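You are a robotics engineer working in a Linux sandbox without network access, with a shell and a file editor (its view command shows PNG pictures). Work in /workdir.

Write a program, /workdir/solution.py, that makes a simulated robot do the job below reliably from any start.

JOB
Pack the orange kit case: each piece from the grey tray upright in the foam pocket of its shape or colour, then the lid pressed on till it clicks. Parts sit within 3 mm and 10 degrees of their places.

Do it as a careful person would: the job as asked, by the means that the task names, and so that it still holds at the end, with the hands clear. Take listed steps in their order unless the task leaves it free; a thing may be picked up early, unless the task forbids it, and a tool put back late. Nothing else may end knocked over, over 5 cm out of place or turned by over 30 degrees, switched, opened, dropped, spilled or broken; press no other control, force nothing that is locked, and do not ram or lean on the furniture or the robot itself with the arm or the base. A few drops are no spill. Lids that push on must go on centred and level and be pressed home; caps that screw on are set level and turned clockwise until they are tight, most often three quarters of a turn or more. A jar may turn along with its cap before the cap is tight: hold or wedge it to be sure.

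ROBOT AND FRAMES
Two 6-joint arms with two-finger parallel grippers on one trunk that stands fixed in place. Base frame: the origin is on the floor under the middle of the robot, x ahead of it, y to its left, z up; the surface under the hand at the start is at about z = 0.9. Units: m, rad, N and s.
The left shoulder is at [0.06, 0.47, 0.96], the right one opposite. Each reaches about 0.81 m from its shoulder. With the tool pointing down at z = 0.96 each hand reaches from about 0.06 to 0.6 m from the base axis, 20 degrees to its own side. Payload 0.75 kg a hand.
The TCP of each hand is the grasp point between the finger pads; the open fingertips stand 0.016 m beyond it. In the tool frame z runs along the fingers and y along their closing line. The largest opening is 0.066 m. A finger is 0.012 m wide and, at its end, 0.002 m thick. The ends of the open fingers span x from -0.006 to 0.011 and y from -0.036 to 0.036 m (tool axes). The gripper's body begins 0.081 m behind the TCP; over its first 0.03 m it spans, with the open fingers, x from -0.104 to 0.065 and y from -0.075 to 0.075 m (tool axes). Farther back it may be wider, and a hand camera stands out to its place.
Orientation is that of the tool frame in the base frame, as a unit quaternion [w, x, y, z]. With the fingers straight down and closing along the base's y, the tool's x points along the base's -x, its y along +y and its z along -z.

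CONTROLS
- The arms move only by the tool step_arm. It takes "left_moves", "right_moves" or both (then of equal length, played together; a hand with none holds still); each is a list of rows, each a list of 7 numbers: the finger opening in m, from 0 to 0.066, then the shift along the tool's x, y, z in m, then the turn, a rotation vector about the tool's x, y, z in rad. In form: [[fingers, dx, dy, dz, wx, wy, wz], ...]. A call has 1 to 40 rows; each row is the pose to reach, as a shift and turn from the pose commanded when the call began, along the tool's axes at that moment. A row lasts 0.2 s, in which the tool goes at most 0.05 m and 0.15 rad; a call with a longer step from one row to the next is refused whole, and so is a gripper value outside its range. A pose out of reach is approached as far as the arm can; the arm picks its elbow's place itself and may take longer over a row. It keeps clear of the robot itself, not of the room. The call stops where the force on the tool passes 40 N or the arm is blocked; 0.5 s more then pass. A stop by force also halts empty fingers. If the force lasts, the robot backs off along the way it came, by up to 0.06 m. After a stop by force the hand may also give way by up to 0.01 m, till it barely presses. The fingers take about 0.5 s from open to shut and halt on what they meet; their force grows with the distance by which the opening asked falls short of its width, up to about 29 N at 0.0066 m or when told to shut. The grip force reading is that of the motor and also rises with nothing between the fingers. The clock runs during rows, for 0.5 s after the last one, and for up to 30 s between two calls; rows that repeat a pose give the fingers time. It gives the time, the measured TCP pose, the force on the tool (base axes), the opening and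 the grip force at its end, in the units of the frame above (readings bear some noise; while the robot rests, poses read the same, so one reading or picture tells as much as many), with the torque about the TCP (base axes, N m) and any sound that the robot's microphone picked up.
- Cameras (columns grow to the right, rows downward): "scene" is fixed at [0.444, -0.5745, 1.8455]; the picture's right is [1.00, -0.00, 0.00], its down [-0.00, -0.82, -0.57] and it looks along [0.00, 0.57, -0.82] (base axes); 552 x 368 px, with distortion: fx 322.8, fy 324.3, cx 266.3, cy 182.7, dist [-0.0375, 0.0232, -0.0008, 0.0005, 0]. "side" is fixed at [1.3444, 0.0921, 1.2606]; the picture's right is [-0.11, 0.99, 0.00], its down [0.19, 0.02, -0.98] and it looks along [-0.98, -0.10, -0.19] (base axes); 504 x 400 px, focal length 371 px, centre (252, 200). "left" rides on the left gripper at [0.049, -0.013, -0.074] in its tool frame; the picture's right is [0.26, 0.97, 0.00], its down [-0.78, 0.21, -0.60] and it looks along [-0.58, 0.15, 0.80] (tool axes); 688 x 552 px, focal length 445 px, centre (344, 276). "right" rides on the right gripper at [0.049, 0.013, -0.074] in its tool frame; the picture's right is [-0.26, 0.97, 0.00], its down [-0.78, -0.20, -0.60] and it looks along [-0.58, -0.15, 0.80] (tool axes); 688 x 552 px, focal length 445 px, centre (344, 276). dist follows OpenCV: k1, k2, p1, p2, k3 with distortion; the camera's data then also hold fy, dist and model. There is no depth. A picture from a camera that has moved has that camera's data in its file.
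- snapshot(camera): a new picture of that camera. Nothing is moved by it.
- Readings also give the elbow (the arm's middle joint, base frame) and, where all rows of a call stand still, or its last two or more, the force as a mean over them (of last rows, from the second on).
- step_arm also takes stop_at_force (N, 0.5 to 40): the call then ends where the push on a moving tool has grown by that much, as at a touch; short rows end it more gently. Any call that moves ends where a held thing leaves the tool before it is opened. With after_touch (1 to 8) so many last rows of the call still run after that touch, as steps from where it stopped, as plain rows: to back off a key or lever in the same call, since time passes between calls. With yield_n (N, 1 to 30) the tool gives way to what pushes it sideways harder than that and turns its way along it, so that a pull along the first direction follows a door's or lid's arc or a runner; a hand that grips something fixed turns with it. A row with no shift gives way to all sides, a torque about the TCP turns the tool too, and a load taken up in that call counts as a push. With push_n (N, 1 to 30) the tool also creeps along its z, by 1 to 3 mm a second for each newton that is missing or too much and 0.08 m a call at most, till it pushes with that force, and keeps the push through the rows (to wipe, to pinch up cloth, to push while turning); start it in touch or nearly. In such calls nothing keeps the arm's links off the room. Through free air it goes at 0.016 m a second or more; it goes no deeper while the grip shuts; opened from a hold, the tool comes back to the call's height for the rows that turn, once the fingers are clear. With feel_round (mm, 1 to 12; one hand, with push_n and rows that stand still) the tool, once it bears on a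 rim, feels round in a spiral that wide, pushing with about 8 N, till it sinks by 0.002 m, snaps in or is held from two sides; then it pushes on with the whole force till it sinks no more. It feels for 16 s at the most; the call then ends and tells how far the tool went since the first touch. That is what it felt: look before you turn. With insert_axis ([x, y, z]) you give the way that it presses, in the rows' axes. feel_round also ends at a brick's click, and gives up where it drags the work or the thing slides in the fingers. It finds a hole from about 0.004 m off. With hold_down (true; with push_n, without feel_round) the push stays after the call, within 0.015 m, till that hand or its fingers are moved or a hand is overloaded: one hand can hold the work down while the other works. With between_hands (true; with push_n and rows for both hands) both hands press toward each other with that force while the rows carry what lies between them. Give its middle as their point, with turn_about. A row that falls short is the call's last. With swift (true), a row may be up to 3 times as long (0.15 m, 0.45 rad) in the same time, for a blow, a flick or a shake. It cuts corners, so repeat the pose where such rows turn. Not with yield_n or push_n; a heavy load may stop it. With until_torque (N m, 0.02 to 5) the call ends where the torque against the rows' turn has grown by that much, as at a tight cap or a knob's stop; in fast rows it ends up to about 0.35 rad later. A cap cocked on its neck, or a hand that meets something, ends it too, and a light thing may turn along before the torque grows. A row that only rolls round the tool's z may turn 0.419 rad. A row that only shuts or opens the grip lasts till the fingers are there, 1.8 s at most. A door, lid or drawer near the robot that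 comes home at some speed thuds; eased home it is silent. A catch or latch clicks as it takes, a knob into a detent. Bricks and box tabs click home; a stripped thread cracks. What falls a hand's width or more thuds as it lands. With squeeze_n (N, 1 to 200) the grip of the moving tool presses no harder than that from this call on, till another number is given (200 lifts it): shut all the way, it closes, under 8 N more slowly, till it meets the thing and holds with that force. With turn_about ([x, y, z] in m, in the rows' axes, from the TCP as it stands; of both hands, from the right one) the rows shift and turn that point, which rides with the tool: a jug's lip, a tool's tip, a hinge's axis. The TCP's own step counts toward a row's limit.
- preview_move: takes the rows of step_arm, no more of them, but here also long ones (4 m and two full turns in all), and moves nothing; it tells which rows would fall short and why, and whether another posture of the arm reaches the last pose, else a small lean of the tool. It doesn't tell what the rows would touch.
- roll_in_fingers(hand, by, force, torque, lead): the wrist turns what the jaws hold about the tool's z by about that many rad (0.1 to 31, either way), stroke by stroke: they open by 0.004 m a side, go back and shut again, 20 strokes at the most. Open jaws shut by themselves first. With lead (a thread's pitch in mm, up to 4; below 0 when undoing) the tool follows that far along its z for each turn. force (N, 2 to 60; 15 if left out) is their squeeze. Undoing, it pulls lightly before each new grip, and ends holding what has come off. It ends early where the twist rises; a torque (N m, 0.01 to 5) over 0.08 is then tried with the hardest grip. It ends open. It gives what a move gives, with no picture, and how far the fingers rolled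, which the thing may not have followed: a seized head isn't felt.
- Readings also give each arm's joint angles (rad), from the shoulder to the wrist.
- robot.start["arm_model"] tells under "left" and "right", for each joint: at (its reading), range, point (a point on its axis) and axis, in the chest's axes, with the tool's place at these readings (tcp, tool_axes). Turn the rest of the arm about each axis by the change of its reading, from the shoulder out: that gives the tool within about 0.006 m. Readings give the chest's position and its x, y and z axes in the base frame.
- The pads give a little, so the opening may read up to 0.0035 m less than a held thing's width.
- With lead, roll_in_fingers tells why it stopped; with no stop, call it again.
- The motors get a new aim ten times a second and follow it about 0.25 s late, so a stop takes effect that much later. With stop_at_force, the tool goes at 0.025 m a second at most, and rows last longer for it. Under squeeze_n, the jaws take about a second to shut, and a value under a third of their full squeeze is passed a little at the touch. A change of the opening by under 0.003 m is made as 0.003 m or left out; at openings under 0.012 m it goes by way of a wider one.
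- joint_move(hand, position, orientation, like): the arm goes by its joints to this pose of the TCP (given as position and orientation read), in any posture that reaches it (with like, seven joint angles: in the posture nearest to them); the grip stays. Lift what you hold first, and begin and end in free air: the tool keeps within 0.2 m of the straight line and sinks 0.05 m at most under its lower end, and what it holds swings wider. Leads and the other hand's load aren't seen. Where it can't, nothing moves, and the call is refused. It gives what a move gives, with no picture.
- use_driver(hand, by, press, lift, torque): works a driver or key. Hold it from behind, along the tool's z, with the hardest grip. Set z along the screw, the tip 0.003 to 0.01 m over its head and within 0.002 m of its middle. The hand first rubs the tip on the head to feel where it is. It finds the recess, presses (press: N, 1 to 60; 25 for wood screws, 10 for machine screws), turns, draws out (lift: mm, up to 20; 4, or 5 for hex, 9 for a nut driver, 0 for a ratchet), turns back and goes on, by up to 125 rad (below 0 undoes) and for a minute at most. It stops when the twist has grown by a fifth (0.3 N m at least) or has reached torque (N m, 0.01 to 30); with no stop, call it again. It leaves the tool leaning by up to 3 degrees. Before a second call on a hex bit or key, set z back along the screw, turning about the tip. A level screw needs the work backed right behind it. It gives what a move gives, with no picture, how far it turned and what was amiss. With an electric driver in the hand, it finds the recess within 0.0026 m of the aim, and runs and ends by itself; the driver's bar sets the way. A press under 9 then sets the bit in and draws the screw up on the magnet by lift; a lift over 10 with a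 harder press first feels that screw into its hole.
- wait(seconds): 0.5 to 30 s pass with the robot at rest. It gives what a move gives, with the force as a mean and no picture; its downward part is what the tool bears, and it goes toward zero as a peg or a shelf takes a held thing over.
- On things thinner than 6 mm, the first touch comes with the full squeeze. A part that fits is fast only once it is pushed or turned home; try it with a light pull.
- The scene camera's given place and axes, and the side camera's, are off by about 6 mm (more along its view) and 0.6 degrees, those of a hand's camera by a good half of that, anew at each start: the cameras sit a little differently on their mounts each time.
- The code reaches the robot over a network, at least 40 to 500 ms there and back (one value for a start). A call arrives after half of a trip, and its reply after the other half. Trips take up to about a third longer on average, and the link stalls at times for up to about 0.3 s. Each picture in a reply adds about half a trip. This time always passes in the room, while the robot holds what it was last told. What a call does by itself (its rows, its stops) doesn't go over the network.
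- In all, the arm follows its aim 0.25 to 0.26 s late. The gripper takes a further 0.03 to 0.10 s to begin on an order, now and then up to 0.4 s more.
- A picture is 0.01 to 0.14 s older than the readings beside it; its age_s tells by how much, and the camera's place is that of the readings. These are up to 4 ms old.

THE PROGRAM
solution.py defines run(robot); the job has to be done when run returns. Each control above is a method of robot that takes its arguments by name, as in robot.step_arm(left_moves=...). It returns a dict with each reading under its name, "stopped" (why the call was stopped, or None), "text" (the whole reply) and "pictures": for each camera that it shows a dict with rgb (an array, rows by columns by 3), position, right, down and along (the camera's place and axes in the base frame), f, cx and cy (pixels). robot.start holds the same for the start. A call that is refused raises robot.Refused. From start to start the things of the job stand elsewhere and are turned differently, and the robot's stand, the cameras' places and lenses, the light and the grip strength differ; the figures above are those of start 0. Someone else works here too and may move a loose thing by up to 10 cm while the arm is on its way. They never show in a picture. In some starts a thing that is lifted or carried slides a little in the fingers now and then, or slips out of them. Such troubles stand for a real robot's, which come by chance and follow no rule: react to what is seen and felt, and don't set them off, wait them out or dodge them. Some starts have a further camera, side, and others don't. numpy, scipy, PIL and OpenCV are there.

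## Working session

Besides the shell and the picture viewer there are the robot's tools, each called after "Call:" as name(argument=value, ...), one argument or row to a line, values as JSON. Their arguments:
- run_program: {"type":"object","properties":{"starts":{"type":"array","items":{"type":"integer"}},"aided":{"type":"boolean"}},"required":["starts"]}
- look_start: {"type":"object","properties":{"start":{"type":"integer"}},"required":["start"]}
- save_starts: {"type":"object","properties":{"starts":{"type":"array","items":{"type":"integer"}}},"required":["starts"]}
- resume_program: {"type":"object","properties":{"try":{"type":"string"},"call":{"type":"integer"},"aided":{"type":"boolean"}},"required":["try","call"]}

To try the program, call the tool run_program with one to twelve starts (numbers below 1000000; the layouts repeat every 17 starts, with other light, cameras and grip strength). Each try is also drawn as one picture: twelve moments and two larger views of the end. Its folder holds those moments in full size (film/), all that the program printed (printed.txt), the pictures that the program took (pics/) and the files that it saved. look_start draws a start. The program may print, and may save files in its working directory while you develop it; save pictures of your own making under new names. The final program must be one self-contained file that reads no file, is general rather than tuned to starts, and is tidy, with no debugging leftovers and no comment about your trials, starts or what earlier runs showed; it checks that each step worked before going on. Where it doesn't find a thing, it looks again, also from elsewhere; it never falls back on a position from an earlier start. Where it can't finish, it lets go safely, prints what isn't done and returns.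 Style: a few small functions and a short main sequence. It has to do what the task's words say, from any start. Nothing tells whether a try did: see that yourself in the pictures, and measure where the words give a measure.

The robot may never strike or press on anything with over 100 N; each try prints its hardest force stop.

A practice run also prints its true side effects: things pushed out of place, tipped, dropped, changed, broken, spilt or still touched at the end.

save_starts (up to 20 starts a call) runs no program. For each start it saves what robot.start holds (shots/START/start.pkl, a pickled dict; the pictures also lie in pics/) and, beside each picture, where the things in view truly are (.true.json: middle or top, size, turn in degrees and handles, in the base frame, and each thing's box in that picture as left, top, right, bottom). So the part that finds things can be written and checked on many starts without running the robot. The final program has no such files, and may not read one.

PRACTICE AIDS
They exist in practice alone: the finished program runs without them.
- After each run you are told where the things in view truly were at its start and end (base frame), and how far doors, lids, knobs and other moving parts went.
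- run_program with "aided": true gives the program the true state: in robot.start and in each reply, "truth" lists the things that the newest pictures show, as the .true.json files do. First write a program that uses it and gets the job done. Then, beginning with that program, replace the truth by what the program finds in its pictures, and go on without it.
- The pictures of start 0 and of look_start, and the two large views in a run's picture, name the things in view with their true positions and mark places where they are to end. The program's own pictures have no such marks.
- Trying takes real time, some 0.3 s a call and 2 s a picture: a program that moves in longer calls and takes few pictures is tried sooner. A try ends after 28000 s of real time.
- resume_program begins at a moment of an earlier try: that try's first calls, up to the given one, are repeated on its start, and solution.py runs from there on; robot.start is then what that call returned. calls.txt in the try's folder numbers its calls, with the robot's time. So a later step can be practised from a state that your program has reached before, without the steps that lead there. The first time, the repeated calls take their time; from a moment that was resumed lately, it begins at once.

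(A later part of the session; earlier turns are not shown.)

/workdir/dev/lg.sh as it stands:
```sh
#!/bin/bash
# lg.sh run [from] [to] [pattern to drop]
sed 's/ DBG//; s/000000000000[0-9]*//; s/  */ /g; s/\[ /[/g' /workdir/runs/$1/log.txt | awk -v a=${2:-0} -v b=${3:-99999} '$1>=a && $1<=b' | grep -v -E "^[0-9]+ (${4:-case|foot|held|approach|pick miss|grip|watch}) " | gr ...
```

Call:
run_program(
  starts=[0,1,2,3,4,5,6,7,8,9,11,12],
)

```text
start 0: the program ran to its end; ended at 678 s after 348 calls; force stops 0; side effects: none; picture: runs/032_start0/film.png
truly, at the start (base frame, m): trial meter middle [0.52, 0.402, 0.927], turned -90.0 degrees; spare battery pack middle [0.423, 0.212, 0.929], turned 16.0 degrees; sealant bottle middle [0.364, 0.484, 0.926], turned 164.0 degrees; pipe union middle [0.488, 0.303, 0.927], turned 18.0 degrees; pipe union middle [0.425, 0.36, 0.927], turned 96.0 degrees; hot line transmitter middle [0.523, 0.246, 0.93], turned 139.0 degrees; cold line transmitter middle [0.461, 0.458, 0.93], turned 98.0 degrees; radio module middle [0.43, 0.41, 0.93], turned 149.0 degrees; orange case lid middle [0.541, -0.264, 0.938], turned 63.0 degrees; kit goods tray middle [0.475, 0.332, 0.905], turned -90.0 degrees; flash button middle [0.627, -0.543, 0.943], slid to -0.0 (shut 0.0, open 0.002); orange kit case middle [0.515, 0.02, 0.915], turned -90.0 degrees; programmer lid middle [0.7, -0.5, 0.959], turned to -0.0 degrees (shut 0.0, open 105.0)
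truly, at the end (base frame, m): trial meter middle [0.554, 0.066, 0.933], turned -90.0 degrees; spare battery pack middle [0.554, -0.025, 0.935], turned 90.0 degrees; sealant bottle middle [0.554, -0.072, 0.936], turned 103.0 degrees; pipe union middle [0.485, 0.061, 0.933], turned -12.0 degrees; pipe union middle [0.485, 0.109, 0.933], turned 66.0 degrees; hot line transmitter middle [0.486, 0.015, 0.936], turned 125.0 degrees; cold line transmitter middle [0.486, -0.028, 0.936], turned -56.0 degrees; radio module middle [0.484, -0.072, 0.936], turned -179.0 degrees; orange case lid middle [0.515, 0.019, 0.96], turned 90.0 degrees; kit goods tray middle [0.475, 0.332, 0.905], turned -90.0 degrees; flash button middle [0.627, -0.543, 0.943], slid to -0.0 (shut 0.0, open 0.002); failed resin print middle [0.627, 0.664, 0.917], turned -65.0 degrees
truly, parts that move: flash button slides from 0 (shut) to 2 (open) mm: -0 at the start, -0 to -0 on the way, -0 at the end; programmer lid turns from 0 (shut) to 105 (open) degrees: -0 at the start, -0 to -0 on the way, -0 at the end; brass union nut turns from 0 (shut) to 360 (open) degrees: 0 at the start, 0 to 0 on the way, 0 at the end; back nuts drawer slides from 0 (shut) to 105 (open) mm: 0 at the start, 0 to 0 on the way, 0 at the end; spacers drawer slides from 0 (shut) to 105 (open) mm: 0 at the start, 0 to 0 on the way, 0 at the end; logger rocker switch turns from -11 (shut) to 11 (open) degrees: -11 at the start, -11 to -11 on the way, -11 at the end; spare drawer slides from 0 (shut) to 105 (open) mm: 0 at the start, 0 to 0 on the way, 0 at the end; meter power button slides from 0 (shut) to 1 (open) mm: -0 at the start, -0 to -0 on the way, -0 at the end
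The case is packed and its lid has clicked shut.
calls 348 real 646

start 1: the program ran to its end; ended at 789 s after 353 calls; force stops 0; side effects: none; picture: runs/032_start1/film.png
truly, at the start (base frame, m): trial meter middle [0.516, 0.344, 0.927], turned -87.0 degrees; spare battery pack middle [0.405, 0.222, 0.929], turned -94.0 degrees; sealant bottle middle [0.438, 0.372, 0.93], turned 92.0 degrees; pipe union middle [0.525, 0.196, 0.927], turned 115.0 degrees; pipe union middle [0.466, 0.17, 0.927], turned -90.0 degrees; hot line transmitter middle [0.469, 0.286, 0.93], turned -94.0 degrees; cold line transmitter middle [0.468, 0.228, 0.93], turned -55.0 degrees; radio module middle [0.58, 0.286, 0.926], turned 94.0 degrees; orange case lid middle [0.575, -0.343, 0.938], turned -178.0 degrees; kit goods tray middle [0.474, 0.272, 0.905], turned -87.0 degrees; orange kit case middle [0.515, -0.03, 0.915], turned -90.0 degrees; printed meter cover middle [0.715, 0.173, 0.928], turned 2.0 degrees
truly, at the end (base frame, m): trial meter middle [0.552, 0.018, 0.933], turned -90.0 degrees; spare battery pack middle [0.552, -0.072, 0.935], turned -90.0 degrees; sealant bottle middle [0.551, -0.12, 0.936], turned 47.0 degrees; pipe union middle [0.485, 0.06, 0.933], turned 82.0 degrees; pipe union middle [0.485, 0.012, 0.933], turned -106.0 degrees; hot line transmitter middle [0.484, -0.034, 0.936], turned -150.0 degrees; cold line transmitter middle [0.483, -0.077, 0.936], turned -24.0 degrees; radio module middle [0.485, -0.12, 0.936], turned 89.0 degrees; orange case lid middle [0.514, -0.03, 0.96], turned -90.0 degrees; flash button middle [0.627, -0.593, 0.943], slid to -0.0 (shut 0.0, open 0.002); failed resin print middle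 [0.627, 0.614, 0.917], turned -65.0 degrees; kit goods tray middle [0.474, 0.272, 0.905], turned -87.0 degrees
truly, parts that move: flash button slides from 0 (shut) to 2 (open) mm: -0 at the start, -0 to -0 on the way, -0 at the end; brass union nut turns from 0 (shut) to 360 (open) degrees: 0 at the start, 0 to 0 on the way, 0 at the end; back nuts drawer slides from 0 (shut) to 105 (open) mm: 0 at the start, 0 to 0 on the way, 0 at the end; programmer lid turns from 0 (shut) to 105 (open) degrees: -0 at the start, -0 to -0 on the way, -0 at the end; board test button slides from 0 (shut) to 0 (open) mm: -0 at the start, -0 to -0 on the way, -0 at the end; meter power button slides from 0 (shut) to 1 (open) mm: -0 at the start, -0 to -0 on the way, -0 at the end; hand pump plunger slides from 0 (shut) to 35 (open) mm: -0 at the start, -0 to -0 on the way, -0 at the end; red vent tap turns from 0 (shut) to 90 (open) degrees: 90 at the start, 90 to 90 on the way, 90 at the end
The case is packed and its lid has clicked shut.
calls 353 real 732

start 2: the program ran to its end; ended at 845 s after 363 calls; force stops 0; side effects: none; picture: runs/032_start2/film.png
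truly, at the start (base frame, m): trial meter middle [0.525, 0.254, 0.927], turned -91.0 degrees; spare battery pack middle [0.403, 0.063, 0.929], turned 70.0 degrees; sealant bottle middle [0.462, 0.293, 0.93], turned 57.0 degrees; pipe union middle [0.481, 0.168, 0.927], turned -175.0 degrees; pipe union middle [0.458, 0.237, 0.927], turned 94.0 degrees; hot line transmitter middle [0.494, 0.107, 0.93], turned 5.0 degrees; cold line transmitter middle [0.366, 0.136, 0.926], turned -179.0 degrees; radio module middle [0.409, 0.128, 0.93], turned 99.0 degrees; orange case lid middle [0.448, -0.398, 0.936], turned 86.0 degrees; kit goods tray middle [0.479, 0.184, 0.905], turned -91.0 degrees; orange kit case middle [0.515, -0.13, 0.915], turned -90.0 degrees
truly, at the end (base frame, m): trial meter middle [0.552, -0.081, 0.933], turned -90.0 degrees; spare battery pack middle [0.552, -0.169, 0.935], turned 90.0 degrees; sealant bottle middle [0.552, -0.218, 0.936], turned 13.0 degrees; pipe union middle [0.485, -0.087, 0.933], turned 110.0 degrees; pipe union middle [0.484, -0.038, 0.933], turned 114.0 degrees; hot line transmitter middle [0.484, -0.133, 0.936], turned -71.0 degrees; cold line transmitter middle [0.484, -0.176, 0.936], turned 167.0 degrees; radio module middle [0.484, -0.218, 0.936], turned 90.0 degrees; orange case lid middle [0.514, -0.128, 0.96], turned 90.0 degrees; failed resin print middle [0.627, 0.514, 0.917], turned -65.0 degrees
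truly, parts that move: spacers drawer slides from 0 (shut) to 105 (open) mm: 0 at the start, 0 to 0 on the way, 0 at the end; programmer lid turns from 0 (shut) to 105 (open) degrees: -0 at the start, -0 to -0 on the way, -0 at the end; brass union nut turns from 0 (shut) to 360 (open) degrees: 0 at the start, 0 to 0 on the way, 0 at the end; spare drawer slides from 0 (shut) to 105 (open) mm: 0 at the start, 0 to 0 on the way, 0 at the end; filters drawer slides from 0 (shut) to 105 (open) mm: 0 at the start, 0 to 0 on the way, 0 at the end; flash button slides from 0 (shut) to 2 (open) mm: -0 at the start, -0 to -0 on the way, -0 at the end; back nuts drawer slides from 0 (shut) to 105 (open) mm: 0 at the start, 0 to 0 on the way, 0 at the end; meter power button slides from 0 (shut) to 1 (open) mm: -0 at the start, -0 to -0 on the way, -0 at the end
The case is packed and its lid has clicked shut.
calls 363 real 748

start 3: the program ran to its end; ended at 1803 s after 709 calls; force stops 1, the hardest at 65 N; side effects: none; picture: runs/032_start3/film.png
truly, at the start (base frame, m): trial meter middle [0.52, 0.352, 0.927], turned -90.0 degrees; spare battery pack middle [0.557, 0.119, 0.925], turned -10.0 degrees; sealant bottle middle [0.427, 0.397, 0.93], turned -90.0 degrees; pipe union middle [0.488, 0.258, 0.927], turned 106.0 degrees; pipe union middle [0.483, 0.164, 0.927], turned -161.0 degrees; hot line transmitter middle [0.582, 0.175, 0.926], turned -132.0 degrees; cold line transmitter middle [0.407, 0.12, 0.926], turned 25.0 degrees; radio module middle [0.366, 0.199, 0.926], turned -105.0 degrees; orange case lid middle [0.556, -0.313, 0.938], turned -55.0 degrees; kit goods tray middle [0.475, 0.282, 0.905], turned -90.0 degrees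; orange kit case middle [0.515, -0.03, 0.915], turned -90.0 degrees
truly, at the end (base frame, m): trial meter middle [0.555, 0.024, 0.933], turned -93.0 degrees; spare battery pack middle [0.327, 0.065, 0.925], turned -40.0 degrees; sealant bottle middle [0.429, 0.095, 0.926], turned -113.0 degrees; pipe union middle [0.485, 0.021, 0.933], turned 61.0 degrees; pipe union middle [0.488, 0.07, 0.933], turned -162.0 degrees; hot line transmitter middle [0.483, -0.025, 0.936], turned -165.0 degrees; cold line transmitter middle [0.403, 0.086, 0.926], turned 44.0 degrees; radio module middle [0.367, -0.055, 0.926], turned -150.0 degrees; orange case lid middle [0.556, -0.313, 0.938], turned -55.0 degrees; failed resin print middle [0.627, 0.614, 0.917], turned -65.0 degrees; kit goods tray middle [0.464, 0.271, 0.905], turned -87.0 degrees
truly, parts that move: brass union nut turns from 0 (shut) to 360 (open) degrees: 0 at the start, 0 to 0 on the way, 0 at the end; programmer lid turns from 0 (shut) to 105 (open) degrees: -0 at the start, -0 to -0 on the way, -0 at the end; hand pump plunger slides from 0 (shut) to 35 (open) mm: -0 at the start, -0 to -0 on the way, -0 at the end; left double base unit door turns from 0 (shut) to 108 (open) degrees: 0 at the start, 0 to 0 on the way, 0 at the end; flash button slides from 0 (shut) to 2 (open) mm: -0 at the start, -0 to -0 on the way, -0 at the end; red vent tap turns from 0 (shut) to 90 (open) degrees: 90 at the start, 90 to 90 on the way, 90 at the end
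Not in place: battery, sealant, cold transmitter, radio, lid
calls 709 real 1466

start 4: the program ran to its end; ended at 2748 s after 1088 calls; force stops 0; side effects: tc cold on the floor; picture: runs/032_start4/film.png
truly, at the start (base frame, m): trial meter middle [0.48, 0.276, 0.927], turned 103.0 degrees; spare battery pack middle [0.414, 0.339, 0.929], turned -90.0 degrees; sealant bottle middle [0.497, 0.397, 0.926], turned -110.0 degrees; pipe union middle [0.404, 0.4, 0.923], turned -81.0 degrees; pipe union middle [0.314, 0.393, 0.923], turned 126.0 degrees; hot line transmitter middle [0.426, 0.172, 0.93], turned -171.0 degrees; cold line transmitter middle [0.408, 0.29, 0.93], turned 144.0 degrees; radio module middle [0.419, 0.064, 0.926], turned 134.0 degrees; orange case lid middle [0.504, -0.355, 0.938], turned -41.0 degrees; kit goods tray middle [0.425, 0.232, 0.905], turned -90.0 degrees; flash button middle [0.577, -0.643, 0.943], slid to -0.0 (shut 0.0, open 0.002); orange kit case middle [0.465, -0.08, 0.915], turned -90.0 degrees; programmer lid middle [0.65, -0.6, 0.959], turned to -0.0 degrees (shut 0.0, open 105.0); printed meter cover middle [0.68, 0.113, 0.928], turned 2.0 degrees; board programmer middle [0.635, -0.6, 0.927], turned -90.0 degrees; failed resin print middle [0.577, 0.564, 0.917], turned -65.0 degrees
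truly, at the end (base frame, m): trial meter middle [0.504, -0.032, 0.933], turned 90.0 degrees; spare battery pack middle [0.502, -0.122, 0.935], turned -90.0 degrees; sealant bottle middle [0.497, 0.397, 0.926], turned -110.0 degrees; pipe union middle [0.435, -0.038, 0.933], turned -140.0 degrees; pipe union middle [0.434, 0.011, 0.933], turned 96.0 degrees; hot line transmitter middle [0.435, -0.083, 0.936], turned 176.0 degrees; cold line transmitter middle [-0.332, -0.26, 0.012], turned -61.0 degrees; radio module middle [0.434, -0.17, 0.936], turned 90.0 degrees; orange case lid middle [0.504, -0.355, 0.938], turned -41.0 degrees; failed resin print middle [0.577, 0.564, 0.917], turned -65.0 degrees; flash button middle [0.577, -0.643, 0.943], slid to -0.0 (shut 0.0, open 0.002); programmer lid middle [0.65, -0.6, 0.959], turned to -0.0 degrees (shut 0.0, open 105.0); kit goods tray middle [0.425, 0.232, 0.905], turned -90.0 degrees; board programmer middle [0.635, -0.6, 0.927], turned -90.0 degrees
truly, parts that move: flash button slides from 0 (shut) to 2 (open) mm: -0 at the start, -0 to -0 on the way, -0 at the end; programmer lid turns from 0 (shut) to 105 (open) degrees: -0 at the start, -0 to -0 on the way, -0 at the end; brass union nut turns from 0 (shut) to 360 (open) degrees: 0 at the start, 0 to 0 on the way, 0 at the end; logger rocker switch turns from -11 (shut) to 11 (open) degrees: -11 at the start, -11 to -11 on the way, -11 at the end; spare drawer slides from 0 (shut) to 105 (open) mm: 0 at the start, 0 to 0 on the way, 0 at the end; top tool drawer slides from 0 (shut) to 475 (open) mm: 0 at the start, 0 to 0 on the way, 0 at the end; spacers drawer slides from 0 (shut) to 105 (open) mm: 0 at the start, 0 to 0 on the way, 0 at the end; board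 test button slides from 0 (shut) to 0 (open) mm: -0 at the start, -0 to -0 on the way, -0 at the end
Stopped by an error: TimeoutError('budget')
Not in place: sealant, cold transmitter, radio, lid
calls 1088 real 3022

start 5: the program ran to its end; ended at 1019 s after 418 calls; force stops 0; side effects: none; picture: runs/032_start5/film.png
truly, at the start (base frame, m): trial meter middle [0.488, 0.325, 0.927], turned -70.0 degrees; spare battery pack middle [0.367, 0.203, 0.929], turned 31.0 degrees; sealant bottle middle [0.472, 0.447, 0.926], turned -97.0 degrees; pipe union middle [0.428, 0.202, 0.927], turned 171.0 degrees; pipe union middle [0.399, 0.264, 0.927], turned -139.0 degrees; hot line transmitter middle [0.497, 0.18, 0.93], turned 74.0 degrees; cold line transmitter middle [0.421, 0.363, 0.93], turned 147.0 degrees; radio module middle [0.314, 0.227, 0.926], turned -15.0 degrees; orange case lid middle [0.476, -0.306, 0.938], turned 61.0 degrees; kit goods tray middle [0.425, 0.282, 0.905], turned -90.0 degrees; flash button middle [0.577, -0.593, 0.943], slid to -0.0 (shut 0.0, open 0.002); programmer lid middle [0.65, -0.55, 0.959], turned to -0.0 degrees (shut 0.0, open 105.0); board programmer middle [0.635, -0.55, 0.927], turned -90.0 degrees; orange kit case middle [0.465, -0.03, 0.915], turned -90.0 degrees
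truly, at the end (base frame, m): trial meter middle [0.503, 0.022, 0.933], turned -90.0 degrees; spare battery pack middle [0.501, -0.069, 0.935], turned -90.0 degrees; sealant bottle middle [0.503, -0.117, 0.936], turned -155.0 degrees; pipe union middle [0.433, 0.016, 0.933], turned 173.0 degrees; pipe union middle [0.434, 0.063, 0.933], turned -153.0 degrees; hot line transmitter middle [0.433, -0.03, 0.936], turned 62.0 degrees; cold line transmitter middle [0.434, -0.075, 0.936], turned 132.0 degrees; radio module middle [0.434, -0.117, 0.936], turned 2.0 degrees; orange case lid middle [0.464, -0.027, 0.96], turned 90.0 degrees; flash button middle [0.577, -0.593, 0.943], slid to -0.0 (shut 0.0, open 0.002); failed resin print middle [0.577, 0.614, 0.917], turned -65.0 degrees; kit goods tray middle [0.425, 0.282, 0.905], turned -90.0 degrees; programmer lid middle [0.65, -0.55, 0.959], turned to -0.0 degrees (shut 0.0, open 105.0); board programmer middle [0.635, -0.55, 0.927], turned -90.0 degrees; hand pump plunger middle [0.666, -0.71, 1.022], slid to -0.0 (shut 0.0, open 0.035)
truly, parts that move: flash button slides from 0 (shut) to 2 (open) mm: -0 at the start, -0 to -0 on the way, -0 at the end; programmer lid turns from 0 (shut) to 105 (open) degrees: -0 at the start, -0 to -0 on the way, -0 at the end; hand pump plunger slides from 0 (shut) to 35 (open) mm: -0 at the start, -0 to -0 on the way, -0 at the end; brass union nut turns from 0 (shut) to 360 (open) degrees: 0 at the start, 0 to 0 on the way, 0 at the end; meter power button slides from 0 (shut) to 1 (open) mm: -0 at the start, -0 to -0 on the way, -0 at the end; back nuts drawer slides from 0 (shut) to 105 (open) mm: 0 at the start, 0 to 0 on the way, 0 at the end; board test button slides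 from 0 (shut) to 0 (open) mm: -0 at the start, -0 to -0 on the way, -0 at the end; spacers drawer slides from 0 (shut) to 105 (open) mm: 0 at the start, 0 to 0 on the way, 0 at the end
The case is packed and its lid has clicked shut.
calls 418 real 900

start 6: the program ran to its end; ended at 692 s after 332 calls; force stops 0; side effects: none; picture: runs/032_start6/film.png
truly, at the start (base frame, m): trial meter middle [0.47, 0.302, 0.927], turned -90.0 degrees; spare battery pack middle [0.387, 0.107, 0.929], turned 168.0 degrees; sealant bottle middle [0.349, 0.309, 0.93], turned -19.0 degrees; pipe union middle [0.499, 0.177, 0.927], turned -7.0 degrees; pipe union middle [0.484, 0.108, 0.927], turned 170.0 degrees; hot line transmitter middle [0.318, 0.181, 0.926], turned -140.0 degrees; cold line transmitter middle [0.344, 0.446, 0.912], turned -10.0 degrees; radio module middle [0.397, 0.155, 0.93], turned 87.0 degrees; orange case lid middle [0.511, -0.382, 0.938], turned 19.0 degrees; kit goods tray middle [0.425, 0.232, 0.905], turned -90.0 degrees; flash button middle [0.577, -0.643, 0.943], slid to -0.0 (shut 0.0, open 0.002); programmer lid middle [0.65, -0.6, 0.959], turned to -0.0 degrees (shut 0.0, open 105.0); orange kit case middle [0.465, -0.08, 0.915], turned -90.0 degrees; board programmer middle [0.635, -0.6, 0.927], turned -90.0 degrees
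truly, at the end (base frame, m): trial meter middle [0.505, -0.033, 0.933], turned -90.0 degrees; spare battery pack middle [0.505, -0.123, 0.935], turned 90.0 degrees; sealant bottle middle [0.505, -0.172, 0.936], turned -48.0 degrees; pipe union middle [0.438, -0.04, 0.933], turned -36.0 degrees; pipe union middle [0.437, 0.008, 0.933], turned 172.0 degrees; hot line transmitter middle [0.437, -0.086, 0.936], turned 176.0 degrees; cold line transmitter middle [0.437, -0.13, 0.936], turned 10.0 degrees; radio module middle [0.438, -0.173, 0.936], turned 90.0 degrees; orange case lid middle [0.468, -0.082, 0.96], turned 90.0 degrees; failed resin print middle [0.577, 0.564, 0.917], turned -65.0 degrees; back nuts drawer middle [0.618, 0.7, 1.027], slid to 0.0 (shut 0.0, open 0.105); spacers drawer middle [0.618, 0.7, 0.973], slid to 0.0 (shut 0.0, open 0.105); spare drawer middle [0.618, 0.7, 0.919], slid to 0.0 (shut 0.0, open 0.105); olives drawer middle [0.618, 0.8, 1.027], slid to 0.0 (shut 0.0, open 0.105); programmer lid middle [0.65, -0.6, 0.959], turned to -0.0 degrees (shut 0.0, open 105.0); kit goods tray middle [0.425, 0.232, 0.905], turned -90.0 degrees
truly, parts that move: flash button slides from 0 (shut) to 2 (open) mm: -0 at the start, -0 to -0 on the way, -0 at the end; programmer lid turns from 0 (shut) to 105 (open) degrees: -0 at the start, -0 to -0 on the way, -0 at the end; back nuts drawer slides from 0 (shut) to 105 (open) mm: 0 at the start, 0 to 0 on the way, 0 at the end; spacers drawer slides from 0 (shut) to 105 (open) mm: 0 at the start, 0 to 0 on the way, 0 at the end; spare drawer slides from 0 (shut) to 105 (open) mm: 0 at the start, 0 to 0 on the way, 0 at the end; hand pump plunger slides from 0 (shut) to 35 (open) mm: -0 at the start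, -0 to -0 on the way, -0 at the end; olives drawer slides from 0 (shut) to 105 (open) mm: 0 at the start, 0 to 0 on the way, 0 at the end; brass union nut turns from 0 (shut) to 360 (open) degrees: 0 at the start, 0 to 0 on the way, 0 at the end
The case is packed and its lid has clicked shut.
calls 332 real 677

start 7: the program ran to its end; ended at 697 s after 360 calls; force stops 0; side effects: none; picture: runs/032_start7/film.png
truly, at the start (base frame, m): trial meter middle [0.419, 0.322, 0.927], turned -93.0 degrees; spare battery pack middle [0.454, 0.116, 0.929], turned -57.0 degrees; sealant bottle middle [0.33, 0.4, 0.926], turned -15.0 degrees; pipe union middle [0.429, 0.179, 0.927], turned -18.0 degrees; pipe union middle [0.481, 0.205, 0.927], turned -96.0 degrees; hot line transmitter middle [0.501, 0.07, 0.926], turned -166.0 degrees; cold line transmitter middle [0.367, 0.349, 0.93], turned 171.0 degrees; radio module middle [0.503, 0.322, 0.93], turned -7.0 degrees; orange case lid middle [0.394, -0.384, 0.936], turned -72.0 degrees; orange kit case middle [0.465, -0.08, 0.915], turned -90.0 degrees; kit goods tray middle [0.425, 0.233, 0.905], turned -90.0 degrees; display lens middle [0.628, -0.238, 0.904], turned 145.0 degrees; printed meter cover middle [0.665, 0.123, 0.928], turned 2.0 degrees
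truly, at the end (base frame, m): trial meter middle [0.502, -0.032, 0.933], turned 90.0 degrees; spare battery pack middle [0.502, -0.121, 0.935], turned -90.0 degrees; sealant bottle middle [0.503, -0.169, 0.936], turned -57.0 degrees; pipe union middle [0.435, 0.012, 0.933], turned -34.0 degrees; pipe union middle [0.434, -0.036, 0.933], turned -97.0 degrees; hot line transmitter middle [0.434, -0.083, 0.936], turned 179.0 degrees; cold line transmitter middle [0.435, -0.125, 0.936], turned 110.0 degrees; radio module middle [0.434, -0.169, 0.936], turned 0.0 degrees; orange case lid middle [0.465, -0.079, 0.96], turned 90.0 degrees; flash button middle [0.577, -0.643, 0.943], slid to -0.0 (shut 0.0, open 0.002); failed resin print middle [0.577, 0.564, 0.917], turned -65.0 degrees; programmer lid middle [0.649, -0.6, 0.959], turned to -0.0 degrees (shut 0.0, open 105.0); board programmer middle [0.635, -0.6, 0.927], turned -90.0 degrees; kit goods tray middle [0.425, 0.233, 0.905], turned -90.0 degrees
truly, parts that move: programmer lid turns from 0 (shut) to 105 (open) degrees: -0 at the start, -0 to -0 on the way, -0 at the end; brass union nut turns from 0 (shut) to 360 (open) degrees: 0 at the start, 0 to 0 on the way, 0 at the end; flash button slides from 0 (shut) to 2 (open) mm: -0 at the start, -0 to -0 on the way, -0 at the end; logger rocker switch turns from -11 (shut) to 11 (open) degrees: -11 at the start, -11 to -11 on the way, -11 at the end; board test button slides from 0 (shut) to 0 (open) mm: -0 at the start, -0 to -0 on the way, -0 at the end; meter power button slides from 0 (shut) to 1 (open) mm: -0 at the start, -0 to -0 on the way, -0 at the end
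The case is packed and its lid has clicked shut.
calls 360 real 669

start 8: the program ran to its end; ended at 772 s after 368 calls; force stops 0; side effects: none; picture: runs/032_start8/film.png
truly, at the start (base frame, m): trial meter middle [0.506, 0.266, 0.927], turned -90.0 degrees; spare battery pack middle [0.441, 0.107, 0.929], turned 163.0 degrees; sealant bottle middle [0.392, 0.326, 0.93], turned -73.0 degrees; pipe union middle [0.509, 0.151, 0.927], turned -90.0 degrees; pipe union middle [0.413, 0.201, 0.927], turned -90.0 degrees; hot line transmitter middle [0.579, 0.17, 0.926], turned 122.0 degrees; cold line transmitter middle [0.463, 0.018, 0.926], turned 48.0 degrees; radio module middle [0.455, 0.152, 0.93], turned -113.0 degrees; orange case lid middle [0.445, -0.422, 0.936], turned -2.0 degrees; kit goods tray middle [0.461, 0.196, 0.905], turned -90.0 degrees; orange kit case middle [0.515, -0.13, 0.915], turned -90.0 degrees
truly, at the end (base frame, m): trial meter middle [0.552, -0.081, 0.933], turned -90.0 degrees; spare battery pack middle [0.553, -0.172, 0.935], turned 89.0 degrees; sealant bottle middle [0.553, -0.219, 0.936], turned -116.0 degrees; pipe union middle [0.484, -0.087, 0.933], turned -147.0 degrees; pipe union middle [0.484, -0.039, 0.933], turned -134.0 degrees; hot line transmitter middle [0.485, -0.133, 0.936], turned 129.0 degrees; cold line transmitter middle [0.486, -0.177, 0.936], turned 33.0 degrees; radio module middle [0.485, -0.219, 0.936], turned -90.0 degrees; orange case lid middle [0.515, -0.13, 0.96], turned 90.0 degrees; failed resin print middle [0.627, 0.514, 0.917], turned -65.0 degrees; flash button middle [0.627, -0.693, 0.943], slid to -0.0 (shut 0.0, open 0.002)
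truly, parts that move: back nuts drawer slides from 0 (shut) to 105 (open) mm: 0 at the start, 0 to 0 on the way, 0 at the end; programmer lid turns from 0 (shut) to 105 (open) degrees: -0 at the start, -0 to -0 on the way, -0 at the end; brass union nut turns from 0 (shut) to 360 (open) degrees: 0 at the start, 0 to 0 on the way, 0 at the end; spare drawer slides from 0 (shut) to 105 (open) mm: 0 at the start, 0 to 0 on the way, 0 at the end; logger rocker switch turns from -11 (shut) to 11 (open) degrees: -11 at the start, -11 to -11 on the way, -11 at the end; flash button slides from 0 (shut) to 2 (open) mm: -0 at the start, -0 to -0 on the way, -0 at the end; meter power button slides from 0 (shut) to 1 (open) mm: -0 at the start, -0 to -0 on the way, -0 at the end
The case is packed and its lid has clicked shut.
calls 368 real 703

start 9: the program ran to its end; ended at 843 s after 385 calls; force stops 0; side effects: none; picture: runs/032_start9/film.png
truly, at the start (base frame, m): trial meter middle [0.489, 0.33, 0.927], turned -108.0 degrees; spare battery pack middle [0.447, 0.152, 0.929], turned -74.0 degrees; sealant bottle middle [0.415, 0.261, 0.93], turned 123.0 degrees; pipe union middle [0.494, 0.233, 0.927], turned -111.0 degrees; pipe union middle [0.381, 0.146, 0.927], turned -115.0 degrees; hot line transmitter middle [0.404, 0.203, 0.93], turned -111.0 degrees; cold line transmitter middle [0.397, 0.07, 0.926], turned 134.0 degrees; radio module middle [0.338, 0.08, 0.926], turned 93.0 degrees; orange case lid middle [0.488, -0.324, 0.938], turned 174.0 degrees; orange kit case middle [0.465, -0.08, 0.915], turned -90.0 degrees; kit goods tray middle [0.434, 0.246, 0.905], turned -88.0 degrees
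truly, at the end (base frame, m): trial meter middle [0.502, -0.034, 0.933], turned 90.0 degrees; spare battery pack middle [0.503, -0.123, 0.935], turned -90.0 degrees; sealant bottle middle [0.502, -0.172, 0.936], turned 94.0 degrees; pipe union middle [0.433, -0.039, 0.933], turned -146.0 degrees; pipe union middle [0.434, 0.009, 0.933], turned -115.0 degrees; hot line transmitter middle [0.435, -0.084, 0.936], turned -168.0 degrees; cold line transmitter middle [0.434, -0.128, 0.936], turned -32.0 degrees; radio module middle [0.435, -0.172, 0.936], turned 0.0 degrees; orange case lid middle [0.464, -0.081, 0.96], turned -90.0 degrees; flash button middle [0.577, -0.643, 0.943], slid to -0.0 (shut 0.0, open 0.002); failed resin print middle [0.577, 0.564, 0.917], turned -65.0 degrees; kit goods tray middle [0.434, 0.246, 0.905], turned -88.0 degrees; programmer lid middle [0.649, -0.6, 0.959], turned to -0.0 degrees (shut 0.0, open 105.0); board programmer middle [0.635, -0.6, 0.927], turned -90.0 degrees
truly, parts that move: programmer lid turns from 0 (shut) to 105 (open) degrees: -0 at the start, -0 to -0 on the way, -0 at the end; back nuts drawer slides from 0 (shut) to 105 (open) mm: 0 at the start, 0 to 0 on the way, 0 at the end; meter power button slides from 0 (shut) to 1 (open) mm: -0 at the start, -0 to -0 on the way, -0 at the end; hand pump plunger slides from 0 (shut) to 35 (open) mm: -0 at the start, -0 to -0 on the way, -0 at the end; spare drawer slides from 0 (shut) to 105 (open) mm: 0 at the start, 0 to 0 on the way, 0 at the end; flash button slides from 0 (shut) to 2 (open) mm: -0 at the start, -0 to -0 on the way, -0 at the end; brass union nut turns from 0 (shut) to 360 (open) degrees: 0 at the start, 0 to 0 on the way, 0 at the end; logger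 rocker switch turns from -11 (shut) to 11 (open) degrees: -11 at the start, -11 to -11 on the way, -11 at the end
The case is packed and its lid has clicked shut.
calls 385 real 847

start 11: the program ran to its end; ended at 777 s after 389 calls; force stops 0; side effects: none; picture: runs/032_start11/film.png
truly, at the start (base frame, m): trial meter middle [0.558, 0.42, 0.927], turned -79.0 degrees; spare battery pack middle [0.516, 0.301, 0.929], turned -5.0 degrees; sealant bottle middle [0.474, 0.499, 0.926], turned 62.0 degrees; pipe union middle [0.572, 0.315, 0.927], turned -65.0 degrees; pipe union middle [0.539, 0.228, 0.927], turned -6.0 degrees; hot line transmitter middle [0.631, 0.285, 0.927], turned 73.0 degrees; cold line transmitter middle [0.496, 0.167, 0.926], turned -134.0 degrees; radio module middle [0.415, 0.474, 0.926], turned 26.0 degrees; orange case lid middle [0.501, -0.282, 0.936], turned -5.0 degrees; kit goods tray middle [0.525, 0.332, 0.905], turned -90.0 degrees; orange kit case middle [0.565, 0.02, 0.915], turned -90.0 degrees; flash button middle [0.677, -0.543, 0.943], slid to -0.0 (shut 0.0, open 0.002)
truly, at the end (base frame, m): trial meter middle [0.567, 0.064, 0.933], turned -90.0 degrees; spare battery pack middle [0.568, -0.025, 0.935], turned -90.0 degrees; sealant bottle middle [0.568, -0.073, 0.936], turned -97.0 degrees; pipe union middle [0.498, 0.107, 0.933], turned -94.0 degrees; pipe union middle [0.498, 0.058, 0.933], turned -20.0 degrees; hot line transmitter middle [0.499, 0.011, 0.936], turned 56.0 degrees; cold line transmitter middle [0.5, -0.031, 0.936], turned 151.0 degrees; radio module middle [0.5, -0.073, 0.936], turned 1.0 degrees; orange case lid middle [0.529, 0.016, 0.96], turned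 90.0 degrees; kit goods tray middle [0.525, 0.332, 0.905], turned -90.0 degrees
truly, parts that move: flash button slides from 0 (shut) to 2 (open) mm: -0 at the start, -0 to -0 on the way, -0 at the end; programmer lid turns from 0 (shut) to 105 (open) degrees: -0 at the start, -0 to -0 on the way, -0 at the end; hand pump plunger slides from 0 (shut) to 35 (open) mm: -0 at the start, -0 to -0 on the way, -0 at the end; brass union nut turns from 0 (shut) to 360 (open) degrees: 0 at the start, 0 to 0 on the way, 0 at the end; meter power button slides from 0 (shut) to 1 (open) mm: -0 at the start, -0 to -0 on the way, -0 at the end; left double base unit door turns from 0 (shut) to 108 (open) degrees: 0 at the start, 0 to 0 on the way, 0 at the end; spare drawer slides from 0 (shut) to 105 (open) mm: 0 at the start, 0 to 0 on the way, 0 at the end; spacers drawer slides from 0 (shut) to 105 (open) mm: 0 at the start, 0 to 0 on the way, 0 at the end
The case is packed and its lid has clicked shut.
calls 389 real 728

start 12: the program ran to its end; ended at 923 s after 424 calls; force stops 0; side effects: none; picture: runs/032_start12/film.png
truly, at the start (base frame, m): trial meter middle [0.446, 0.325, 0.927], turned 64.0 degrees; spare battery pack middle [0.361, 0.151, 0.929], turned 88.0 degrees; sealant bottle middle [0.348, 0.315, 0.93], turned -35.0 degrees; pipe union middle [0.473, 0.187, 0.927], turned -90.0 degrees; pipe union middle [0.378, 0.222, 0.927], turned 170.0 degrees; hot line transmitter middle [0.316, 0.198, 0.926], turned -98.0 degrees; cold line transmitter middle [0.316, 0.381, 0.926], turned -87.0 degrees; radio module middle [0.469, 0.113, 0.93], turned -108.0 degrees; orange case lid middle [0.415, -0.411, 0.936], turned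 67.0 degrees; kit goods tray middle [0.425, 0.232, 0.905], turned -90.0 degrees; orange kit case middle [0.465, -0.08, 0.915], turned -90.0 degrees; failed resin print middle [0.577, 0.564, 0.917], turned -65.0 degrees; printed meter cover middle [0.665, 0.123, 0.928], turned 2.0 degrees; brass union nut middle [0.725, 0.169, 0.926], turned to 0.0 degrees (shut 0.0, open 360.0); pressure logger middle [0.771, 0.314, 0.937], turned -78.0 degrees; back nuts drawer middle [0.618, 0.7, 1.027], slid to 0.0 (shut 0.0, open 0.105)
truly, at the end (base frame, m): trial meter middle [0.504, -0.032, 0.933], turned -90.0 degrees; spare battery pack middle [0.503, -0.121, 0.935], turned 90.0 degrees; sealant bottle middle [0.503, -0.169, 0.936], turned -98.0 degrees; pipe union middle [0.435, -0.038, 0.933], turned -121.0 degrees; pipe union middle [0.435, 0.009, 0.933], turned 154.0 degrees; hot line transmitter middle [0.434, -0.084, 0.936], turned -161.0 degrees; cold line transmitter middle [0.435, -0.127, 0.936], turned 5.0 degrees; radio module middle [0.436, -0.171, 0.936], turned -90.0 degrees; orange case lid middle [0.465, -0.08, 0.96], turned 90.0 degrees; flash button middle [0.577, -0.643, 0.943], slid to -0.0 (shut 0.0, open 0.002); failed resin print middle [0.577, 0.564, 0.917], turned -65.0 degrees; back nuts drawer middle [0.618, 0.7, 1.027], slid to 0.0 (shut 0.0, open 0.105); spacers drawer middle [0.618, 0.7, 0.973], slid to 0.0 (shut 0.0, open 0.105); programmer lid middle [0.65, -0.6, 0.959], turned to -0.0 degrees (shut 0.0, open 105.0); board programmer middle [0.635, -0.6, 0.927], turned -90.0 degrees; spare drawer middle [0.618, 0.7, 0.919], slid to 0.0 (shut 0.0, open 0.105)
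truly, parts that move: brass union nut turns from 0 (shut) to 360 (open) degrees: 0 at the start, 0 to 0 on the way, 0 at the end; back nuts drawer slides from 0 (shut) to 105 (open) mm: 0 at the start, 0 to 0 on the way, 0 at the end; spacers drawer slides from 0 (shut) to 105 (open) mm: 0 at the start, 0 to 0 on the way, 0 at the end; spare drawer slides from 0 (shut) to 105 (open) mm: 0 at the start, 0 to 0 on the way, 0 at the end; olives drawer slides from 0 (shut) to 105 (open) mm: 0 at the start, 0 to 0 on the way, 0 at the end; flash button slides from 0 (shut) to 2 (open) mm: -0 at the start, -0 to -0 on the way, -0 at the end; programmer lid turns from 0 (shut) to 105 (open) degrees: -0 at the start, -0 to -0 on the way, -0 at the end; logger rocker switch turns from -11 (shut) to 11 (open) degrees: -11 at the start, -11 to -11 on the way, -11 at the end
The case is packed and its lid has clicked shut.
calls 424 real 809
```

```bash
cd /workdir/dev; ./lg.sh 032_start3 0 330 | grep -v -E "locate .* True" | head -90
```

```text
20 calibrate right 6 1.01 [-0.6 -0.1 0.1 -0.7 0.8 1.9] [1.3 -0. 0.6] [0.2 0.2 0.1] [-1.8 -2.1 4.2] [-2.1 -2.1 3.6] [519.4 -37.3]
35 calibrate left 6 1.41 [0.2 -0.2 0.8 -2.6 -3.1 -0.6] [2.1 0.4 2.3] [0.4 0.4 -0. ] [-1.1 1.9 2.1] [-1.7 1.7 2.1] [519.4 -37.3]
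39 found lid [556.6 -321.4 936.5] 1 0.67 505
42 found meter [529.1 344.6 925.1] 1 0.62 617
42 found battery [559. 115.6 927.8] 0 0.68 112
42 found sealant [436.2 391.6 929.4] 2 0.57 115
42 found union [495.9 249.7 924.2] 0 0.63 252
42 found union [489.9 154.2 923.1] 1 0.57 252
44 found cold transmitter [532.4 382.1 939. ] 112 0.54 136
46 found hot transmitter [586.2 165.6 927.3] 1 0.53 254
46 found radio [371. 193.6 927.7] 1 0.79 179
48 hop meter left slant 5 0.04 14.6 False [375.4 54.7]
62 set down [0.5 -0.3 -0.3]
66 locate meter 0.53 565 False [375.4 54.6 923.1] 0.2
68 hop meter left slant -50 0.05 9.3 True [558.2 10.1]
92 STOP step_arm stopped in row 5 (left hand): it sank and bears again, or is held from two sides; the commanded pose is now the measured one
101 seated meter 0.63 673 [0.1 -0.4 -0.1 1.3 1. -0.5]
103 hop battery left slant 20 0.02 12.1 False [375.4 54.7]
115 set down [1. -0.9 0. ]
119 locate battery 0.67 198 False [377. 52. 920.7] 1.7
121 hop battery right slant 35 0.036 6.5 True [556.2 -79.6]
166 STOP step_arm stopped in row 5 (right hand): it sank and bears again, or is held from two sides; the commanded pose is now the measured one
186 found case [517.9 -29.4 915.6] 0 0.7 1268
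197 set down [71.8 -82. 101.8]
201 gone cold transmitter 0.16 251
201 hop sealant left slant 5 0.029 11.3 False [375.4 18.7]
217 set down [60.7 83.3 110.7]
218 heard: thud
221 found cold transmitter [410.2 117.9 929. ] 0 0.61 102
223 locate sealant 0.51 288 False [432.3 104.5 928.4] 1.5
225 hop sealant left slant 5 0.029 11.3 False [375.4 18.7]
237 hop hot transmitter left slant 50 0.021 9.9 True [487.8 -31.5]
238 STOP step_arm stopped in row 5 (left hand): the force on the tool passed its limit at 65 N (the readings are from after the stop); the commanded pose is now the measu
256 locate cold transmitter 0.61 222 False [408.1 88.2 927.1] 0.8
258 gone sealant 0.18 239
258 found sealant [433.9 87.8 927.1] 2 0.57 214
258 hop cold transmitter right slant 40 0.021 8.3 True [485.3 -74.4]
272 locate radio 0.62 219 False [353. 184.8 924. ] 0.0
274 gone union 0.23 253
274 found union [483. 141.6 926.2] 0 0.53 253
274 hop radio right slant 50 0.022 9.2 True [482.7 -117.3]
288 locate union 0.48 246 False [485.5 241.1 927.1] 0.4
290 hop union left slant 30 0.021 6.0 True [490.5 14.4]
310 seated union 0.64 148 [0.6 0.6 0.1 -1.4 0.2 -0. ]
312 hop union left slant 20 0.021 5.4 True [493.8 61.6]
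```

```bash
cd /workdir/dev; ./lg.sh 032_start4 0 420 | grep -v -E "locate .* True" | head -70
```

```text
20 calibrate right 6 0.96 [0.3 0.1 -0.2 1.4 -0.2 -1.1] [-1. 0. 0.5] [-0.1 0. -0. ] [-0.4 -0.9 -1.8] [-0.8 -0.9 -2.3] [460.1 -74. ]
35 calibrate left 6 0.82 [0.9 -0. 0.2 0.1 -2.2 3.2] [-20.2 0.2 0.6] [-0.2 -0.1 0.1] [3.8 -1.9 -4. ] [3.2 -1.9 -3.6] [460.2 -74. ]
39 found lid [416.9 -117.1 935.2] 0 0.55 90
42 found meter [470.6 283.1 925.6] 1 0.55 616
42 found battery [405.1 345.7 923.4] 1 0.7 198
42 found cold transmitter [397.6 296. 930. ] 0 0.58 262
42 found union [392.5 406.6 922.1] 0 0.49 248
44 found sealant [484.3 404.4 927.4] 1 0.47 358
44 found hot transmitter [416.4 177.5 928.7] 1 0.63 109
48 found union [302.9 397.7 924.1] 1 0.46 252
62 found radio [426.4 76.5 918.8] 28 0.73 176
64 hop meter left slant 5 0.04 13.0 False [308.2 38. ]
75 set down [-0.3 0.3 -0.1]
79 locate meter 0.57 557 False [307.5 38.8 922.9] 0.2
81 hop meter right slant -30 0.04 7.9 True [497.5 -25.5]
105 seated meter 0.66 545 [-0.3 -0.3 -0.2 0.9 -0.5 -0.2]
116 not there radio
118 found radio [426. 60.2 919.9] 31 0.57 202
122 hop union left slant 35 0.021 8.3 True [429.5 -32.5]
143 seated union 0.48 197 [-0.5 1.5 -0.7 -0.7 -0.1 0.5]
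145 hop union left slant 20 0.021 5.4 True [428.8 16. ]
169 seated union 0.55 203 [0.7 1.5 0.3 -2.3 1.7 0.7]
171 hop battery left slant 5 0.02 12.2 False [308.2 6. ]
186 set down [0.7 -2.1 11.2]
190 locate battery 0.57 144 False [311.5 3.3 918.8] 0.6
192 hop battery right slant 10 0.036 7.4 True [497.6 -115.7]
287 seated battery 0.76 184 [-1.6 0.1 -0.6 -1.1 -0.4 0.8]
292 hop hot transmitter left slant 5 0.021 12.0 False [308.2 6. ]
303 set down [0.6 -0.1 0.3]
309 locate hot transmitter 0.49 255 False [309.1 5.6 925.3] 0.2
312 hop hot transmitter right slant 5 0.021 7.5 True [430.5 -78.1]
333 seated hot transmitter 0.59 200 [-0.4 0.6 0.2 -0.1 0.8 0.4]
336 hop cold transmitter left slant 5 0.021 11.7 False [308.2 6. ]
342 STOP step_arm stopped in row 8 (left hand): the held thing left the tool; the commanded pose is now the measured one
343 lost cold transmitter
348 found cold transmitter [395.8 296.7 927.7] 0 0.57 263
350 locate radio 0.62 220 False [414.1 67.3 923.1] 3.8
352 hop radio left slant 10 0.022 13.0 False [308.2 6. ]
365 set down [-0.2 0.2 -2. ]
371 locate radio 0.7 178 False [307.1 6.8 925.6] 0.4
373 hop radio right slant 0 0.022 8.2 True [431.3 -164.2]
413 found case [404.5 -31.5 914.5] 3 0.48 76
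415 not there case
419 found case [389.7 -31.3 913.6] 2 0.45 207
```

```bash
cd /workdir/dev; ./lg.sh 032_start3 121 240 xx | grep -v -E "foot" | head -70; python pp.py 032_start3 131 133 168 170 195 215
```

```text
121 locate battery 0.8 154 True [374.6 52.6 922.3] 0.0
121 hop battery right slant 35 0.036 6.5 True [556.2 -79.6]
125 approach 0.62 112 [-0.2 0. 0.7 2. 2.4 1. ]
129 pick miss [-1. -0.6 -0.7]
130 grip 0.035 0.036 33.4 [-1.2 -1.3 -1.9]
132 held battery 0.16 0.26 96 [-0.1 1.3 0.5 -4.7 0.1 -2.3]
134 held battery 0.32 0.3 96 [0. 0. -0. 0. 0.3 -0.3]
134 case 0.66 397 0.66 397 [-0.1 -0.2 0.1 0.3 -0.3 0. ]
136 held battery 0.3 0.3 96 [0. -0. -0.2 -0. -0.2 -0.2]
136 case 0.65 541 0.67 133 [0.2 -0.1 0.3 -0.5 0.5 0.8]
144 held battery 0.25 0.28 94 [-0.1 2.1 -1.3 -0.6 -1.4 -2.2]
144 case 0.57 362 0.57 362 [-0.1 -0.2 -0. 2.7 0.5 0.1]
146 held battery 0.22 0.26 99 [-0. 4.1 0.4 -0.7 1.1 -0.2]
146 case 0.6 506 0.7 114 [0.2 -0. 0.2 -0.2 0.3 0.1]
157 held battery 0.16 0.38 64 [0.1 0.7 0.7 -0.8 0.3 -3.5]
157 case 0.59 407 0.59 407 [-0.1 -0.1 -1. 0.2 -3.3 0.1]
159 held battery 0.22 0.3 93 [0.1 -2.2 -1.8 1.9 -0.4 -2.8]
159 case 0.54 532 0.49 103 [0.2 0.1 0.1 -0.2 0.2 0.2]
166 STOP step_arm stopped in row 5 (right hand): it sank and bears again, or is held from two sides; the commanded pose is now the measured one
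170 held battery 0.19 0.34 94 [0.1 -0.3 -0.5 -1.8 0.3 -0.8]
170 case 0.58 391 0.58 391 [-0.1 -0.1 -0.1 0.3 0.1 -0.1]
172 held battery 0.25 0.25 89 [-0.1 -1.3 0.4 0.4 -0. -2.8]
172 case 0.56 526 0.64 114 [0.2 -0.1 0.3 -0.2 0.4 0.1]
183 held battery 0.19 0.24 88 [-0. -4. 0.8 -2.1 -0.7 -4.3]
183 case 0.06 449 0.06 448 [0.1 -0. 0.4 -1.3 -1.2 -0.2]
183 case 0.41 388 0.44 387 [-0.5 -0. -2.2 -3.2 9. -1.2]
186 found case [517.9 -29.4 915.6] 0 0.7 1268
188 locate case 0.7 993 True [518. -29.3 916.1] 0.0
190 held battery 0.21 0.43 54 [0.1 -2. -1. -0.9 0.3 -1.9]
197 set down [71.8 -82. 101.8]
201 locate sealant 0.51 337 True [435.7 392.1 928.5] 0.0
201 gone cold transmitter 0.16 251
201 hop sealant left slant 5 0.029 11.3 False [375.4 18.7]
203 approach 0.48 332 [0. -0.3 -0.1 -0.5 -0.2 1.2]
205 pick miss [-0.3 -0.1 -0.7]
206 grip 0.0274 0.029 32.6 [-0.3 -0.1 -1.1]
208 held sealant 0.42 0.44 194 [0. 0.5 0. -0.2 0.5 1.8]
210 held sealant 0.47 0.47 197 [0. 0. 0. -0.1 0.1 0.8]
217 set down [60.7 83.3 110.7]
218 heard: thud
221 found cold transmitter [410.2 117.9 929. ] 0 0.61 102
223 locate sealant 0.51 288 False [432.3 104.5 928.4] 1.5
225 locate sealant 0.51 362 True [434.5 100.1 929.4] 0.0
225 hop sealant left slant 5 0.029 11.3 False [375.4 18.7]
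227 approach 0.55 298 [-0.4 -0.1 0.6 0.1 1.1 -1.7]
233 pick miss [-8.2 -35.9 32.1]
237 locate hot transmitter 0.59 154 True [589.1 166.1 925.7] 0.0
237 hop hot transmitter left slant 50 0.021 9.9 True [487.8 -31.5]
238 STOP step_arm stopped in row 5 (left hand): the force on the tool passed its limit at 65 N (the readings are from after the stop); the commanded pose is now the measu
239 approach 0.66 245 [0.2 -0.2 0.1 -0.7 0.2 -0.7]
```

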